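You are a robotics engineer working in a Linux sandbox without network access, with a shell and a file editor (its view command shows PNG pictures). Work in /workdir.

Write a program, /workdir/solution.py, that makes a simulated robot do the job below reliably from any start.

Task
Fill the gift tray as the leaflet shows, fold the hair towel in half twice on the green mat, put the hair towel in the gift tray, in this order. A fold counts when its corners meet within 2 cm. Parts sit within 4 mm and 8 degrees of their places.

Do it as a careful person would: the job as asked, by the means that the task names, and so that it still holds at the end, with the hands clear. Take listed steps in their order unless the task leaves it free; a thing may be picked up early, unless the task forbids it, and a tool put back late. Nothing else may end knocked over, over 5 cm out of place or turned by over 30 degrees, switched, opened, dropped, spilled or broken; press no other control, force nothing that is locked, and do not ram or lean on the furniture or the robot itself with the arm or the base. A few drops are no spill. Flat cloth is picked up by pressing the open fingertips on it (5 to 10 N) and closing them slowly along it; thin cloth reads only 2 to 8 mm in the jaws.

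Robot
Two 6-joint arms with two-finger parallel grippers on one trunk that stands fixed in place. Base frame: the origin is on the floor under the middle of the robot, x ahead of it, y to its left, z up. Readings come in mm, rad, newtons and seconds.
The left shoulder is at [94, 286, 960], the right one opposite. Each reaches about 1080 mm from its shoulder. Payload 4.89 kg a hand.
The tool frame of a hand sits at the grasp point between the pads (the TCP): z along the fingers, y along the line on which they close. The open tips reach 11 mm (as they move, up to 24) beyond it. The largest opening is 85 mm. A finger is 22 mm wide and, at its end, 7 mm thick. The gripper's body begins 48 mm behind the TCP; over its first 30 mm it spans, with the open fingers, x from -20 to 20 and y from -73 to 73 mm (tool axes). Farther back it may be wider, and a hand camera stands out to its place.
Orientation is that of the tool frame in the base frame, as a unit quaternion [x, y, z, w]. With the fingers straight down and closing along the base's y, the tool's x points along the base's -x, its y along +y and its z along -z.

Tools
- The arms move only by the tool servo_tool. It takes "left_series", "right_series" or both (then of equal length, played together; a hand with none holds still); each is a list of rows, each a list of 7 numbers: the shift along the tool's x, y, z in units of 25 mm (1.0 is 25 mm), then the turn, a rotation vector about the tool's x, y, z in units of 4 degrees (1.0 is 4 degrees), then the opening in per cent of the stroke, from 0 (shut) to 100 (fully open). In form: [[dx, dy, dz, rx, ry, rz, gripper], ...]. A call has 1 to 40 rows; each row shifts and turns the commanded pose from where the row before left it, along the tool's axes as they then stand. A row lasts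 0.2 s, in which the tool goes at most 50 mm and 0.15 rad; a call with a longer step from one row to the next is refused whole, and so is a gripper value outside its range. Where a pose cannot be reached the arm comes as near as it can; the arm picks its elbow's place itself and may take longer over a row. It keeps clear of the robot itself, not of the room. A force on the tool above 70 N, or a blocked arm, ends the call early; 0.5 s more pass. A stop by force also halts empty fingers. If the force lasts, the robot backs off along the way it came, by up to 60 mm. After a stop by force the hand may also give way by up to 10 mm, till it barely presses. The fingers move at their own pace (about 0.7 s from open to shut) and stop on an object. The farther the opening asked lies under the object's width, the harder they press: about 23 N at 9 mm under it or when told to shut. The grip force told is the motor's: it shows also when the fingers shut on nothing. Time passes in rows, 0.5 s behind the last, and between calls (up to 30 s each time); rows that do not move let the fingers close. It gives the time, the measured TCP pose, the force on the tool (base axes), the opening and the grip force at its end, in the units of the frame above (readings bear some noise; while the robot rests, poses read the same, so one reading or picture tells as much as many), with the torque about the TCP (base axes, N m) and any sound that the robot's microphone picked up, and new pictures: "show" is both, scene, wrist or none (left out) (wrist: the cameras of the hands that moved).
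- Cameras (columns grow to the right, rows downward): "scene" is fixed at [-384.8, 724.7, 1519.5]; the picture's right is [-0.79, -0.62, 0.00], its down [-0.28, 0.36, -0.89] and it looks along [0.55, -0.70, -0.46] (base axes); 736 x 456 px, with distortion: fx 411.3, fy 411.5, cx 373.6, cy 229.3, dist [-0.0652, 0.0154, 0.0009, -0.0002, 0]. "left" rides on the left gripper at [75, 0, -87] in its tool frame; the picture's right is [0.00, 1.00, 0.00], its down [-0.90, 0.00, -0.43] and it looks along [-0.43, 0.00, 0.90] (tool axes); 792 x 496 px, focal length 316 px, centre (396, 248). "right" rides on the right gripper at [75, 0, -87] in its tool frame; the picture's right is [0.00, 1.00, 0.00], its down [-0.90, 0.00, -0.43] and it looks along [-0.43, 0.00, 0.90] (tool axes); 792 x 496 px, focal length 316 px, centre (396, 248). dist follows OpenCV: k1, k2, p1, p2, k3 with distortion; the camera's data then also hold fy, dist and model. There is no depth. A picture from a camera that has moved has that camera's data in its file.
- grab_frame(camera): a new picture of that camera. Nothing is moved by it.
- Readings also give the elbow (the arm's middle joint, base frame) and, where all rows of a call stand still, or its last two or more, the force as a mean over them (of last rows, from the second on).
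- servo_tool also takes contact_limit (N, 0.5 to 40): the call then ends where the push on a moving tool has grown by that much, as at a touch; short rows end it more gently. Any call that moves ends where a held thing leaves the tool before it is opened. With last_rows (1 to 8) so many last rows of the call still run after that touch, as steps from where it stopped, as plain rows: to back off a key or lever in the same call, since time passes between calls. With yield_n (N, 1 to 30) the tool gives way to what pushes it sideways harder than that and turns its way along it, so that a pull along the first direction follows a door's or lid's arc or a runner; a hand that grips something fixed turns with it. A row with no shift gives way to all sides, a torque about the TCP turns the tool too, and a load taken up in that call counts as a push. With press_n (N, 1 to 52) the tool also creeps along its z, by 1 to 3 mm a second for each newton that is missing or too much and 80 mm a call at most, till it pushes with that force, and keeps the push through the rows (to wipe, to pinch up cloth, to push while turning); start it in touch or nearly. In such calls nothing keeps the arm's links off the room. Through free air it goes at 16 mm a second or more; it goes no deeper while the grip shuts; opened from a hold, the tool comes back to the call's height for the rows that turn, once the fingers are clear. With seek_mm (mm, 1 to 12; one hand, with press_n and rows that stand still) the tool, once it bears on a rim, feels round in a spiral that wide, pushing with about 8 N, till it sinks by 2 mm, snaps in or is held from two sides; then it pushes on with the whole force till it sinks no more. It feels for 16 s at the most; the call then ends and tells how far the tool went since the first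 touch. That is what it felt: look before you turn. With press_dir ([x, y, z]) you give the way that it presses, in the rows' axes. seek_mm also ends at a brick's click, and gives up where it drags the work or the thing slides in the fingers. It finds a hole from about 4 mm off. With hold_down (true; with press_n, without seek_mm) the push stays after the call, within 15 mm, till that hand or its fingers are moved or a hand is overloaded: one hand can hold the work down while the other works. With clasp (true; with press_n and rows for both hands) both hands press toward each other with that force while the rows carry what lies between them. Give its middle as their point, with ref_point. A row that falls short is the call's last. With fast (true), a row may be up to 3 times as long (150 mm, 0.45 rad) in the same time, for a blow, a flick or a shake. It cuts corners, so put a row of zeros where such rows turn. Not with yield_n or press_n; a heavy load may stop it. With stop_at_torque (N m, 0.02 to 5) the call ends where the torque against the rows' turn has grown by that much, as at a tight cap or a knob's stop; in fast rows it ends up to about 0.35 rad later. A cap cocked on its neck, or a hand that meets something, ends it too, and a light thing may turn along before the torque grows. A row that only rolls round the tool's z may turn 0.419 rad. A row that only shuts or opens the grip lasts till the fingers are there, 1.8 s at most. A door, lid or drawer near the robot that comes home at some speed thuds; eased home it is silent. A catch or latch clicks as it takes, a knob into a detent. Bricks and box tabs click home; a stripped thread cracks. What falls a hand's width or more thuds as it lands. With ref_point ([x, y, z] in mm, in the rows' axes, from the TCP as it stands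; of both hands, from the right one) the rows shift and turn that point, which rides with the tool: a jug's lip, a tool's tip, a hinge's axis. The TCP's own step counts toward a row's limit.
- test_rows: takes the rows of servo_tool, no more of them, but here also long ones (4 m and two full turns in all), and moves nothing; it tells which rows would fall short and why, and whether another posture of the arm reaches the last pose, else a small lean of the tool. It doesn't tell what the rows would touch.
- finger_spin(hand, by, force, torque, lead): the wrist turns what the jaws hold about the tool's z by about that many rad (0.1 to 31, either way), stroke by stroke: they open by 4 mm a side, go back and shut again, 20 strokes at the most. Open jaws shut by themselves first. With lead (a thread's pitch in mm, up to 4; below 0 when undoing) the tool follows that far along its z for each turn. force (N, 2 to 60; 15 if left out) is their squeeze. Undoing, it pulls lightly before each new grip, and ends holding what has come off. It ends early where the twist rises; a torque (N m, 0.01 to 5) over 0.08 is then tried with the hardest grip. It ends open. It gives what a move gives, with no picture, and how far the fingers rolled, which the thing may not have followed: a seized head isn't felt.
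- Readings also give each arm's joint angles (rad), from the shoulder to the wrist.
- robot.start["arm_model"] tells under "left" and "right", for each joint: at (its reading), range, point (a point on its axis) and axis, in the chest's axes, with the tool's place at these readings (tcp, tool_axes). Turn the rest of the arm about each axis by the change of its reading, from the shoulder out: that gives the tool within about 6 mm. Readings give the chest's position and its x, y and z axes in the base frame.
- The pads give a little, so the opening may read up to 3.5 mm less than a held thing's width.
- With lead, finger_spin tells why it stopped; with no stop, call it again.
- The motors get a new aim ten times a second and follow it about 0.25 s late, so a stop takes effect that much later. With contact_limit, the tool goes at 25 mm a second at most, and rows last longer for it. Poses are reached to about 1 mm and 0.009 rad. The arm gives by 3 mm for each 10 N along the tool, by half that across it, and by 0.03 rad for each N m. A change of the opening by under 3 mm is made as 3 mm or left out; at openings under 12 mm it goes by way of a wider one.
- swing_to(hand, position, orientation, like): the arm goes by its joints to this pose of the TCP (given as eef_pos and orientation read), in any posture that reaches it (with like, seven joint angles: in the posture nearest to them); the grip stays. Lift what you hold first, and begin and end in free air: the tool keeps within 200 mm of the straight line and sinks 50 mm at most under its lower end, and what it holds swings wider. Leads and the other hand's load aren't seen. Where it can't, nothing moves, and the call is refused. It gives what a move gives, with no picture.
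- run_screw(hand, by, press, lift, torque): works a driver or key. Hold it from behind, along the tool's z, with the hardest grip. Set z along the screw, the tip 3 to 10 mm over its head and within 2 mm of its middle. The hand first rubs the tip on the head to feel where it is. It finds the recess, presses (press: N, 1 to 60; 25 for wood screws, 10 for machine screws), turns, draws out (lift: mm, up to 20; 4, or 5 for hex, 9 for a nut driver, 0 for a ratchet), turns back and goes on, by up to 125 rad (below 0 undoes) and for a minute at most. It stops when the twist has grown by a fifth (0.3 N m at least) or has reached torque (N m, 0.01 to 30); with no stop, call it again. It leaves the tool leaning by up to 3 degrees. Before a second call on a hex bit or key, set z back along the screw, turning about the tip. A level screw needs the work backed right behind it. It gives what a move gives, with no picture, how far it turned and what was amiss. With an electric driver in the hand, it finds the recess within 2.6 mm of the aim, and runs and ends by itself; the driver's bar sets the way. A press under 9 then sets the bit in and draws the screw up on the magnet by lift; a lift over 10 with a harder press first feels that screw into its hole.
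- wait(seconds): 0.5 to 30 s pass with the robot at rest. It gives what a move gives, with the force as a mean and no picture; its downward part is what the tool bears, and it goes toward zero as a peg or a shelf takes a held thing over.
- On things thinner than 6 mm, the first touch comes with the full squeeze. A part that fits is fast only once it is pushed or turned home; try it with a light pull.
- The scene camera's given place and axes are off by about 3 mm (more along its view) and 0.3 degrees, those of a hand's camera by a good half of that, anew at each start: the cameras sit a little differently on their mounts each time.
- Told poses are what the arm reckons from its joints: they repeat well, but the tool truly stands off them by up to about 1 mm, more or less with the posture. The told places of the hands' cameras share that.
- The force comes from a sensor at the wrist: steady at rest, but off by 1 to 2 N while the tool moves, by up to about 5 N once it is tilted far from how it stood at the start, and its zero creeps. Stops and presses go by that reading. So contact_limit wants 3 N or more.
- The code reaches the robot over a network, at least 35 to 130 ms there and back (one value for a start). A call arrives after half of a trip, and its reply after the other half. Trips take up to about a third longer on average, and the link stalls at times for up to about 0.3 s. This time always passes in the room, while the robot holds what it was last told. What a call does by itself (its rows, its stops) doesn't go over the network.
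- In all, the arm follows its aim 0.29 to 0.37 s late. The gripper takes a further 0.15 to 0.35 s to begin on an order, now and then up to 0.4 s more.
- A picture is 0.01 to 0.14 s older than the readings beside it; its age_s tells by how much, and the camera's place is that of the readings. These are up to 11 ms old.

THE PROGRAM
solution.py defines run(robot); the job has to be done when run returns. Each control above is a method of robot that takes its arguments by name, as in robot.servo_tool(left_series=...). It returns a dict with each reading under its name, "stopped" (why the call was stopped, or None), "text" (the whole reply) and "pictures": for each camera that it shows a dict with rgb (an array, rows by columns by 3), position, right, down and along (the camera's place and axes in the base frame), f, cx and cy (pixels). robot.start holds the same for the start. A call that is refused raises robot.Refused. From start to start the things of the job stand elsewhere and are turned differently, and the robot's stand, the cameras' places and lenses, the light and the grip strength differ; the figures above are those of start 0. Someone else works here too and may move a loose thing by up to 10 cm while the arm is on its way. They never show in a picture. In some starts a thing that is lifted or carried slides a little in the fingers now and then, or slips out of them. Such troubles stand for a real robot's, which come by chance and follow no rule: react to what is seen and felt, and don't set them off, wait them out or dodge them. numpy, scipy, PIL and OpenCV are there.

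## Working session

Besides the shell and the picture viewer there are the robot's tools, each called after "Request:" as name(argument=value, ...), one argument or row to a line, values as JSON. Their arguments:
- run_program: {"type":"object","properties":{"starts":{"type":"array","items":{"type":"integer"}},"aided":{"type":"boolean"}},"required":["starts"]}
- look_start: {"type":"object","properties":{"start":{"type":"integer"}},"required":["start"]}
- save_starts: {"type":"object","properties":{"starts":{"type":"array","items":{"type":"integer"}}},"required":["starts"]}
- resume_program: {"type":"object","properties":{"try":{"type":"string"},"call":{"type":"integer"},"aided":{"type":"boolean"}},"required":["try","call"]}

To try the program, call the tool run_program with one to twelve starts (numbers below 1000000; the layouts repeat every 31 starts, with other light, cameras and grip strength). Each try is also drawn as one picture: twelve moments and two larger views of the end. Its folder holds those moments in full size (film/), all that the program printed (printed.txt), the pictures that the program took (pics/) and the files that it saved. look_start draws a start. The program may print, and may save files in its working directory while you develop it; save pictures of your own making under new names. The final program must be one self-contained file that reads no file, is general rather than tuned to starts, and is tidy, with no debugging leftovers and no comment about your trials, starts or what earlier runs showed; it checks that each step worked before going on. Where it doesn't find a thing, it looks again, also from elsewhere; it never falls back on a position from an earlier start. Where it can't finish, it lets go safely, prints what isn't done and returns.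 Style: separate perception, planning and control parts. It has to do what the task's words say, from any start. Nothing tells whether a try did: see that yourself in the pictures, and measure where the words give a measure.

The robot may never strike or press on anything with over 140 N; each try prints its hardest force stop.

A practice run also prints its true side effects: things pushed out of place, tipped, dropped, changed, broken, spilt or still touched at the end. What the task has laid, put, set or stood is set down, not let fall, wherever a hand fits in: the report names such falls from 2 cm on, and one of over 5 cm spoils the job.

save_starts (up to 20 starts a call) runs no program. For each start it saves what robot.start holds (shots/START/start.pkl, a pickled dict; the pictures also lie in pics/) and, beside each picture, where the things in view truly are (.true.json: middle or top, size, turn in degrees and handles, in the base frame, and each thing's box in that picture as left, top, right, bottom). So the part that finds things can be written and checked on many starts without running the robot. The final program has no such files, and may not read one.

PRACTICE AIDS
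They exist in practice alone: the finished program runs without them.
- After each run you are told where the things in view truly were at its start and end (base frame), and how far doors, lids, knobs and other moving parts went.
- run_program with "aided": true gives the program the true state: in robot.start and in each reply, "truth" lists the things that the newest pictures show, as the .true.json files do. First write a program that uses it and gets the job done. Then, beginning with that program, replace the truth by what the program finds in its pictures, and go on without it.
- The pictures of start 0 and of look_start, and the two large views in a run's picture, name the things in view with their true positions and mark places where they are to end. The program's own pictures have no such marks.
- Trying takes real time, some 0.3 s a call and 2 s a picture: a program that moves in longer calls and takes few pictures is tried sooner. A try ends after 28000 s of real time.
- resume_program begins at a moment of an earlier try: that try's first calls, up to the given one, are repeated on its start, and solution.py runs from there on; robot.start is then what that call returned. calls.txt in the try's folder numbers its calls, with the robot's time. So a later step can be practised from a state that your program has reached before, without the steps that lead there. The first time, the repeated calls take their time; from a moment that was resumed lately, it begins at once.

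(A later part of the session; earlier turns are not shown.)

```bash
cd /workdir; wc -l src/*.py dev/*.py
```

```text
   165 src/a_base.py
   283 src/b_see.py
   147 src/c_cloth.py
   250 src/d_plan.py
   289 src/d_plan2.py
   158 src/e_control.py
   240 src/f_tray.py
   211 src/g_towel.py
     5 src/h_run.py
     1 dev/cfg.py
     3 dev/crop.py
    76 dev/dry.py
    10 dev/dry4.py
    19 dev/e1.py
    88 dev/e10.py
    53 dev/e11.py
    31 dev/e12.py
    96 dev/e13.py
    83 dev/e14.py
    20 dev/e15.py
    12 dev/e16.py
    20 dev/e2.py
    18 dev/e3.py
    18 dev/e4.py
    29 dev/e5.py
    19 dev/e6.py
    21 dev/e7.py
    20 dev/e8.py
    61 dev/e9.py
    28 dev/fake.py
    31 dev/fitcoll.py
    31 dev/fitcoll2.py
    11 dev/fitcoll3.py
    17 dev/geo.py
    14 dev/heaps.py
    62 dev/lib0.py
     4 dev/load.py
    16 dev/mkres.py
     1 dev/model.py
    17 dev/mont.py
    54 dev/note.py
   120 dev/p1_base.py
    77 dev/p2_control.py
    10 dev/res.py
     3 dev/sub.py
    15 dev/summ.py
    12 dev/t2.py
    28 dev/t_close.py
    14 dev/t_col.py
    15 dev/t_drop.py
    18 dev/t_drop2.py
     8 dev/t_drop3.py
    26 dev/t_edge.py
    13 dev/t_end.py
    11 dev/t_f1.py
    26 dev/t_heap.py
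    14 dev/t_held.py
    14 dev/t_iv.py
    14 dev/t_kin.py
    10 dev/t_layout.py
    25 dev/t_len.py
    21 dev/t_pre.py
    11 dev/t_reach.py
     9 dev/t_ret.py
    35 dev/t_rim.py
    19 dev/t_rim2.py
    33 dev/t_run.py
    25 dev/t_sliver.py
    16 dev/t_soap.py
    17 dev/t_soap2.py
    19 dev/t_st.py
    16 dev/t_st2.py
    12 dev/t_stow.py
     9 dev/t_stow2.py
    18 dev/t_stow3.py
    29 dev/t_strip.py
    15 dev/t_wall.py
     8 dev/truth.py
     8 dev/x1.py
    32 dev/x2.py
    22 dev/x3.py
    17 dev/x4.py
    18 dev/x4head.py
    20 dev/x5.py
    13 dev/x6.py
     5 dev/x7.py
   140 dev/x_cloth.py
    86 dev/x_common.py
  3878 total
```

```bash
cd /workdir; cat src/a_base.py src/b_see.py
```

```text
"""Fill the gift tray, fold the hair towel twice on the mat and lay it in the tray."""

import collections
import itertools
from dataclasses import dataclass

import cv2
import numpy as np
from scipy import ndimage, optimize
from scipy.spatial.transform import Rotation

HANDS = ("left", "right")
SIDE = {"left": 1, "right": -1}
UP = np.array([0.0, 0.0, 1.0])
DEG = np.pi / 180

# Sizes of the things and of the gripper, in mm. On the table, u points to the back and v to the left.
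TABLE = 740.0
MAT_TOP = TABLE + 2
MAT_SIZE = (336.0, 480.0)
MAT_COLOUR = np.array([76.0, 100.0, 86.5])
TABLE_EDGE, LEAFLET_FOOT, LEAFLET_HEIGHT, WALL = -193.0, 236.0, 268.0, 510.0  # along u, from the mat's middle
TRAY_SIZE = (268.0, 268.0)
TRAY_FLOOR = TABLE + 5
TRAY_RIM = TABLE + 35
WELL_RIM = TABLE + 26
POCKET_RIM = TABLE + 21.5
WELL_RADIUS = 19.9
WELL_ROW = -99.0
POCKET_SIZE = (36.0, 58.0)
DIVIDER = -65.8
BAY = 34.0
BAY_SIZE = (190.0, 258.0)
BOTTLE_RADIUS, BOTTLE_HEIGHT, SHOULDER_HEIGHT, CAP_RADIUS = 16.0, 84.0, 64.0, 11.5
SOAP_SIZE = (28.0, 50.0, 40.0)
TOWEL_WIDTH, TOWEL_LENGTH, LAYER = 272.0, 415.0, 6.0
STROKE = 85.0
FINGER_TIP = 21.0
CAMERA = np.array([75.0, 0.0, -87.0])


@dataclass(frozen=True)
class Part:
    name: str
    hue: float | None
    seat: float
    width: float = 2 * BOTTLE_RADIUS
    height: float = BOTTLE_HEIGHT
    grip: float = BOTTLE_HEIGHT - 24


# The leaflet's order, with each bottle's hue and each part's place along the tray's front row.
PARTS = (Part("shampoo", 120.0, 98.0), Part("conditioner", 285.0, 40.0),
         Part("shower gel", 208.0, -18.0), Part("soap", None, -89.7, SOAP_SIZE[0], SOAP_SIZE[2], 47.0))


class Setback(Exception):
    """A step did not work out and has to be tried again or given up."""


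# ================================================================ geometry

def unit(v):
    v = np.asarray(v, float)
    return v / max(np.linalg.norm(v), 1e-9)


def length(v):
    return float(np.linalg.norm(v))


def heading(angle):
    return np.array([np.cos(angle), np.sin(angle)])


def bearing(v):
    return float(np.arctan2(v[1], v[0]))


def leftward(v):
    return np.array([-v[1], v[0]])


def wrap(angle, period=2 * np.pi):
    return (angle + period / 2) % period - period / 2


def at(xy, z):
    """Points on the table, lifted to a height."""
    xy = np.asarray(xy, float)[..., :2]
    return np.concatenate([xy, np.broadcast_to(z, xy.shape[:-1])[..., None]], axis=-1)


def turn(axis, angle):
    return Rotation.from_rotvec(unit(axis) * angle).as_matrix()


def swing(direction, angle):
    """The turn that swings a downward finger's tip toward a level direction."""
    return turn(np.cross(at(direction, 0.0), UP), angle)


def tool_axes(yaw, tilt=0.0):
    """Fingers down, the camera facing `yaw`; `tilt` swings the fingertips that way too."""
    return swing(heading(yaw), tilt) @ turn(UP, yaw) @ np.diag([-1.0, 1.0, -1.0])


def other_hand(hand):
    return HANDS[1 - HANDS.index(hand)]


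@dataclass
class Frame:
    """A place and a direction on the table."""
    o: np.ndarray
    yaw: float

    @property
    def u(self):
        return heading(self.yaw)

    @property
    def v(self):
        return leftward(self.u)

    def point(self, u, v):
        return self.o + np.multiply.outer(u, self.u) + np.multiply.outer(v, self.v)

    def local(self, xy):
        return (np.asarray(xy)[..., :2] - self.o) @ np.array([self.u, self.v]).T

    def moved(self, u, v, angle=0.0):
        return Frame(self.point(u, v), self.yaw + angle)

    def facing(self, direction, period=np.pi):
        """The same rectangle, with the one of its like directions that is nearest to a given one."""
        return Frame(self.o, bearing(direction) + wrap(self.yaw - bearing(direction), period))

    def holds(self, xy, size):
        return (np.abs(self.local(xy)) < np.array(size) / 2).all(-1)

    def corners(self, size):
        return self.point(np.array([-1, 1, 1, -1]) * size[0] / 2, np.array([-1, -1, 1, 1]) * size[1] / 2)


@dataclass
class Pose:
    p: np.ndarray
    R: np.ndarray

    def shifted(self, by):
        return Pose(self.p + by, self.R)

    def raised(self, z):
        return Pose(at(self.p, z), self.R)

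    def toward(self, other, share):
        spin = Rotation.from_matrix(self.R.T @ other.R).as_rotvec()
        return Pose(self.p + share * (other.p - self.p),
                    self.R @ Rotation.from_rotvec(share * spin).as_matrix())

    def angle_to(self, other):
        return float(np.arccos(np.clip((np.trace(self.R.T @ other.R) - 1) / 2, -1, 1)))


# ============================================================== perception

class Colours:
    """Colour classes of a picture, from ratios that the light's strength does not change."""

    def __init__(self, rgb):
        r, g, b = np.moveaxis(rgb + 4.0, -1, 0)
        self.rgb, self.red, self.yellow, self.level = rgb, np.log(r / g), np.log(g / b), g

    def mat(self):
        return (self.red < -0.07) & (np.abs(self.yellow - 0.1) < 0.22) & (self.level > 25)

    def terry(self):
        return (self.yellow > 0.63) & (self.red > 0.08) & (self.red < 0.55)

    def wood(self):
        return (self.red > 0.1) & (self.red < 0.7) & (self.yellow > 0.12) & (self.yellow < 0.63)

    def pale(self):
        return (self.red > -0.13) & (self.red + self.yellow < 0.42) & (self.yellow > -0.1) & (self.level > 90)

    def hued(self, hue, spread=30, level=0.1):
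        h, s, v = np.moveaxis(cv2.cvtColor(self.rgb / np.float32(255), cv2.COLOR_RGB2HSV), -1, 0)
        return (np.abs(wrap(h - hue, 360)) < spread) & (s > 0.25) & (v > level)

    def own(self, part):
        """The colour that tells a part from the others."""
        return self.pale() & (self.yellow < 0.26) if part.hue is None else self.hued(part.hue, 18, 0.25)


@dataclass
class Plan:
    """A top view of one level: rows run along the frame's u, columns along its v."""
    rgb: np.ndarray
    seen: np.ndarray
    frame: Frame
    step: float

    def place(self, row, column):
        rows, columns = self.seen.shape
        return self.frame.point((row - (rows - 1) / 2) * self.step, (column - (columns - 1) / 2) * self.step)

    def places(self):
        return self.place(*np.indices(self.seen.shape))


class View:
    """A hand camera's picture; `error` is how far the camera's given place is off, `gains` undo its colour cast."""

    def __init__(self, picture, opening, error=0.0, gains=None):
        self.rgb = (picture["rgb"] * (1.0 if gains is None else gains)).astype(np.float32)
        self.eye = np.array(picture["position"]) - error
        self.axes = np.array([picture[k] for k in ("right", "down", "along")])
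        self.focal, self.centre = picture["f"], np.array([picture["cx"], picture["cy"]]) - 0.5
        side = np.array([[0.11, 0.075], [0.16, 0.28], [0.38, 0.31], [1.1, 0.8], [1.1, 2.0]])
        side += np.array([[0.37, 0.05], [0.48, 0.06], [0.66, 0.1], [0.5, 0.0], [0.5, 0.0]]) * opening / STROKE
        gripper = self.centre + self.focal * np.vstack([side, side[::-1] * [-1, 1]])
        self.clear = cv2.fillPoly(np.ones(self.rgb.shape[:2], np.float32), [gripper.astype(np.int32)], 0)

    def project(self, points):
        ray = (points - self.eye) @ self.axes.T
        return self.centre + self.focal * ray[..., :2] / np.maximum(ray[..., 2:], 1e-3)

    def sample(self, image, points):
        """The image's values at a grid of points in the room."""
        return cv2.remap(image, self.project(points).astype(np.float32), None, cv2.INTER_LINEAR)

    def plan(self, frame, size, z, step):
        plan = Plan(None, np.zeros((int(size[0] / step), int(size[1] / step)), bool), frame, step)
        points = at(plan.places(), z)
        blur = max(0.6, 0.4 * step * self.focal / (self.eye[2] - z))
        plan.rgb = self.sample(cv2.GaussianBlur(self.rgb, (0, 0), blur), points)
        plan.seen = self.sample(self.clear, points) > 0.99
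        return plan


def disc(radius, step, inner=-1.0):
    """An averaging kernel in the shape of a disc or ring."""
    reach = int(20 / step)
    r = np.hypot(*np.mgrid[-reach:reach + 1, -reach:reach + 1]) * step
    kernel = np.clip((radius - r) / step + 0.5, 0, 1) * np.clip((r - inner) / step + 0.5, 0, 1)
    return (kernel / kernel.sum()).astype(np.float32)


def best_rectangle(plan, votes, size, yaws, border, allowed=True):
    """The rectangle that has the most votes inside and the fewest around it, and its share of them."""
    reach = int((np.hypot(*size) / 2 + 1.5 * border) / plan.step)
    offsets = np.moveaxis(np.mgrid[-reach:reach + 1, -reach:reach + 1], 0, -1) * plan.step
    best = (-np.inf, None)
    for yaw in yaws:
        outside = (np.abs(Frame(np.zeros(2), yaw).local(offsets)) - np.array(size) / 2).max(-1)
        kernel = (np.clip(-outside / plan.step * 2, -1, 1) * (outside < border)).astype(np.float32)
        score = np.where(allowed, cv2.filter2D(votes.astype(np.float32), -1, kernel,
                                               borderType=cv2.BORDER_CONSTANT), -np.inf)
        peak = np.unravel_index(score.argmax(), score.shape)
        if score[peak] > best[0]:
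            best = (score[peak], Frame(plan.place(*peak), plan.frame.yaw + yaw))
    return best[1], best[0] * plan.step ** 2 / np.prod(size)


def find_mat_and_tray(views):
    """Rough frames of the mat and the tray, both facing the back of the table, or None."""
    room = Frame(np.array([720.0, 50.0]), 0.0), (1150, 1600)
    plans = [view.plan(*room, MAT_TOP, 5.0) for view in views]
    tones = [Colours(plan.rgb) for plan in plans]
    votes = sum(p.seen * (c.mat() * 1.0 - c.wood()) for p, c in zip(plans, tones))
    mat, share = best_rectangle(plans[0], np.sign(votes), MAT_SIZE, np.arange(0, 180, 1.5) * DEG, 30)
    if share < 0.45:
        return None
    votes, marks = 0, 0
    for view, plan, tone in zip(views, plans, tones):
        green = plan.seen & tone.mat() & mat.holds(plan.places(), MAT_SIZE)
        if green.sum() > 200:
            higher = view.plan(*room, TRAY_RIM - 8, 5.0)
            colours = Colours(higher.rgb)
            dark = colours.level < 1.1 * np.median(tone.level[green])
            votes += higher.seen * (colours.wood() * (dark * 2.0 - 1) - colours.mat())
            marks += higher.seen & (colours.hued(PARTS[1].hue) | colours.hued(PARTS[2].hue))
    places = plans[0].places()
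    beside = np.linalg.norm(places - mat.o, axis=-1) < 600
    tray, share = best_rectangle(plans[0], np.sign(votes), TRAY_SIZE, np.arange(0, 90, 1.5) * DEG, 20, beside)
    marks = (marks > 0) & (np.linalg.norm(places - tray.o, axis=-1) < 300)
    if share < 0.45 or marks.sum() < 10:
        return None
    mat = mat.facing(tray.o - np.median(places[marks], axis=0))
    return mat, tray.facing(mat.u, np.pi / 2)


def white_balance(view, mat):
    """The gains that give the mat its own colour in a view, or None where too little of it is seen."""
    plan = view.plan(mat, np.array(MAT_SIZE) - 20, MAT_TOP, 4.0)
    green = plan.seen & Colours(plan.rgb).mat()
    return MAT_COLOUR / np.median(plan.rgb[green], axis=0) if green.sum() > 300 else None


def rim_model():
    """Points on the tops of the tray's inner walls, with the directions across these walls."""
    ring = heading(np.arange(0, 360, 10) * DEG).T
    points = [at([WELL_ROW, part.seat] + WELL_RADIUS * ring, WELL_RIM) for part in PARTS[:3]]
    across = [ring] * 3
    for axis, side in itertools.product(np.eye(2), (-1, 1)):
        along = np.outer(np.linspace(-0.42, 0.42, 12), axis[::-1] * POCKET_SIZE)
        points.append(at([WELL_ROW, PARTS[3].seat] + side * axis * POCKET_SIZE / 2 + along, POCKET_RIM))
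        across.append(np.tile(axis, (12, 1)))
    points.append(at([[DIVIDER, v] for v in np.linspace(-120, 120, 48)], TRAY_RIM))
    across.append(np.tile([1.0, 0.0], (48, 1)))
    return np.vstack(points), at(np.vstack(across), 0.0)


def match(view, image, guess, probes, reach, angle, hidden=False):
    """Shift and turn a pattern to where the image is brightest on its first probes against the others."""
    level, clear = np.log(cv2.GaussianBlur(image, (0, 0), 0.7) + 4), view.clear * np.logical_not(hidden)

    def contrast(moves):
        frames = [guess.moved(*move) for move in moves]
        on, *off = (np.array([at(f.point(p[:, 0], p[:, 1]), p[:, 2]) for f in frames]) for p in probes)
        step = view.sample(level, on) - np.mean([view.sample(level, p) for p in off], axis=0)
        seen = view.sample(clear, on) > 0.99
        return (0.4 * np.tanh(step / 0.4) * seen).sum(1) / np.maximum(seen.sum(1), 0.4 * seen.shape[1])

    move, spans = np.zeros(3), np.array([reach, reach, angle])
    for counts in ((int(1.5 * reach) | 1,) * 2 + (9,), (7, 7, 7), (7, 7, 7)):
        axes = [np.unique(np.linspace(-span, span, count)) for span, count in zip(spans, counts)]
        moves = move + np.array(list(itertools.product(*axes)))
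        scores = contrast(moves)
        move, spans = moves[scores.argmax()], spans * 2 / (np.array(counts) - 1)
    return guess.moved(*move), float(scores.max())


def fit_tray(view, guess, reach=6.0):
    """The tray's frame from the light tops of its inner walls, or None where they are not near the guess."""
    points, across = rim_model()
    parts = ndimage.binary_dilation(ndimage.binary_opening(Colours(view.rgb).pale(), iterations=3), iterations=4)
    tray, score = match(view, view.rgb[..., 0], guess, (points, points - 2.8 * across, points + 2.8 * across),
                        reach, 0.4 * reach * DEG, parts)
    return tray if score > 0.12 else None


def find_bottle(view, hue, around, size, foot):
    """Where a bottle of this hue stands: a white cap over a coloured shoulder."""
    step = 1.0
    caps = view.plan(around, size, foot + BOTTLE_HEIGHT, step)
    white = np.log(caps.rgb.min(-1) + 4)
    standing_out = cv2.filter2D(white, -1, disc(CAP_RADIUS - 1, step) - disc(CAP_RADIUS + 4, step, CAP_RADIUS + 1))
    capped = cv2.filter2D(Colours(caps.rgb).pale() * np.float32(caps.seen), -1, disc(CAP_RADIUS - 2, step))
    colour = Colours(view.plan(around, size, foot + SHOULDER_HEIGHT, step).rgb).hued(hue)
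    ringed = cv2.filter2D(np.float32(colour), -1, disc(BOTTLE_RADIUS - 0.5, step, CAP_RADIUS + 1.5))
    score = np.clip(standing_out, 0, None) * ringed * (capped > 0.8)
    peak = np.unravel_index(score.argmax(), score.shape)
    if score[peak] < 0.08:
        return None
    ring = heading(np.arange(0, 360, 10) * DEG).T
    probes = [at((CAP_RADIUS + side) * ring, foot + BOTTLE_HEIGHT) for side in (-1.5, 1.5)]
    return match(view, view.rgb.min(-1), Frame(caps.place(*peak), 0.0), probes, 2.5, 0.0)[0]


def find_soap(view, around, size, foot):
    """The frame of the standing soap's pale top, u across it."""
    top = foot + SOAP_SIZE[2]
    plan = view.plan(around, size, top, 1.5)
    colours = Colours(plan.rgb)
    cream = colours.pale() & (colours.level > 0.65 * np.percentile(colours.level[plan.seen], 99.5))
    soap, share = best_rectangle(plan, plan.seen * (cream * 2.0 - 1), SOAP_SIZE[:2], np.arange(0, 180, 6) * DEG, 6)
    if share < 1.0:
        return None
    probes = [[], []]
    for axis, side, share in itertools.product(np.eye(2), (-1, 1), np.linspace(-0.4, 0.4, 10)):
        edge = (side * axis / 2 + share * axis[::-1]) * SOAP_SIZE[:2]
        probes[0].append(edge - 1.5 * side * axis)
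        probes[1].append(edge + 1.5 * side * axis)
    return match(view, view.rgb[..., 2], soap, [at(p, top) for p in probes], 3.5, 6 * DEG)[0]


def find_part(view, part, around, size, foot=TABLE):
    if part.hue is None:
        return find_soap(view, around, size, foot)
    return find_bottle(view, part.hue, around, size, foot)


def patches(view, part, around):
    """The places on the table that show enough of a part's colour, the likeliest first."""
    plan = view.plan(around, (520, 900), TABLE + 25, 2.0)
    labels, count = ndimage.label(ndimage.binary_opening(Colours(plan.rgb).own(part) & plan.seen, np.ones((6, 6))))
    found = [plan.places()[labels == k + 1] for k in range(count)]
    return sorted((patch.mean(0) for patch in found if 450 < len(patch) * plan.step ** 2 < 4500),
                  key=lambda xy: length(xy - around.o))


def fallen_bottle(views, part, near):
    """The pose of a bottle's middle, z toward its cap, from its outline in several views, and how well that fits."""
    ring = heading(np.arange(0, 360, 30) * DEG).T
    foot, label, shoulder = (at(BOTTLE_RADIUS * ring, z - BOTTLE_HEIGHT / 2) for z in (0, 30, SHOULDER_HEIGHT))
    shapes = np.vstack([foot, shoulder, at(CAP_RADIUS * ring, BOTTLE_HEIGHT / 2)]), np.vstack([foot, label])
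    windows = []
    for view in views:
        colours, middle = Colours(view.rgb), view.project(at(near, TABLE + 25)).round()
        masks = ndimage.binary_closing(colours.own(part) | colours.pale(), np.ones((7, 7))), colours.own(part)
        windows += [(view, shape, middle - 110, cv2.getRectSubPix(np.float32(2.0 * mask - 1) * view.clear, (221, 221), middle))
                    for shape, mask in zip(shapes, masks)]

    def posed(x):
        axes = Rotation.from_euler("ZY", x[3:]).as_matrix()
        return Pose(x[:3] + 27 * axes[:, 2], axes)

    def votes(pose):
        outlines = [cv2.convexHull(np.int32(16 * (view.project(pose.p + shape @ pose.R.T) - origin)))
                    for view, shape, origin, _ in windows]
        return np.concatenate([window[cv2.fillConvexPoly(np.zeros(window.shape, np.uint8), outline, 1, shift=4) > 0]
                               for (*_, window), outline in zip(windows, outlines)])

    bounds = [*np.add.outer(near, (-22, 22)), (TABLE + 12, TABLE + 60), (-4, 4), (0, 2.3)]
    pose = posed(optimize.differential_evolution(lambda x: -votes(posed(x)).sum(), bounds, strategy="rand1bin",
                                                 popsize=10, maxiter=70, tol=0.005, seed=0, polish=False).x)
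    return pose, votes(pose).mean()


def fallen_soap(views, part, near):
    """The pose of the soap's middle, z toward its red stripe, from the face that is uppermost, and how well that fits."""
    fits = []
    for order, foot in itertools.product(([0, 1, 2], [1, 2, 0], [0, 2, 1]), (TABLE + 2, WELL_RIM - 8, WELL_RIM + 4)):
        size = np.take(SOAP_SIZE, order)
        plans = [view.plan(Frame(near, 0.0), (120, 120), foot + size[2], 1.5) for view in views]
        votes = np.mean([plan.seen * (2.0 * ndimage.binary_closing(Colours(plan.rgb).own(part), np.ones((5, 5))) - 1)
                         for plan in plans], axis=0)
        face, share = best_rectangle(plans[0], votes, size[:2], np.arange(0, 180, 5) * DEG, 6)
        on_face = face.holds(plans[0].places(), size[:2] + 2)
        stripe = np.sum([np.maximum(Colours(plan.rgb).red - 0.3, 0)[on_face] for plan in plans], axis=0)
        axes = turn(UP, face.yaw + np.pi * (stripe @ face.local(plans[0].places()[on_face])[:, 1] < 0))[:, np.argsort(order)]
        axes[:, 0] *= np.sign(np.linalg.det(axes))
        fits.append((Pose(at(face.o, foot + size[2] / 2), axes), share * np.prod(size[:2] / (size[:2] + 12))))
    return max(fits, key=lambda fit: fit[1])


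def find_fallen(views, part, near, foot):
    """The pose of a part's middle however it stands or lies, z toward its top; or None."""
    tops = [find_bottle(view, part.hue, Frame(near, 0.0), (90, 90), foot) for view in views if part.hue is not None]
    if tops and all(tops) and np.ptp([top.o for top in tops], axis=0).max() < 6:
        return Pose(at(np.mean([top.o for top in tops], axis=0), foot + part.height / 2), np.eye(3))
    pose, fit = (fallen_soap if part.hue is None else fallen_bottle)(views, part, near) if views else (None, 0.0)
    note(f' fallen {fit:.2f}', end='')
    return pose if fit > 0.0 else None
```

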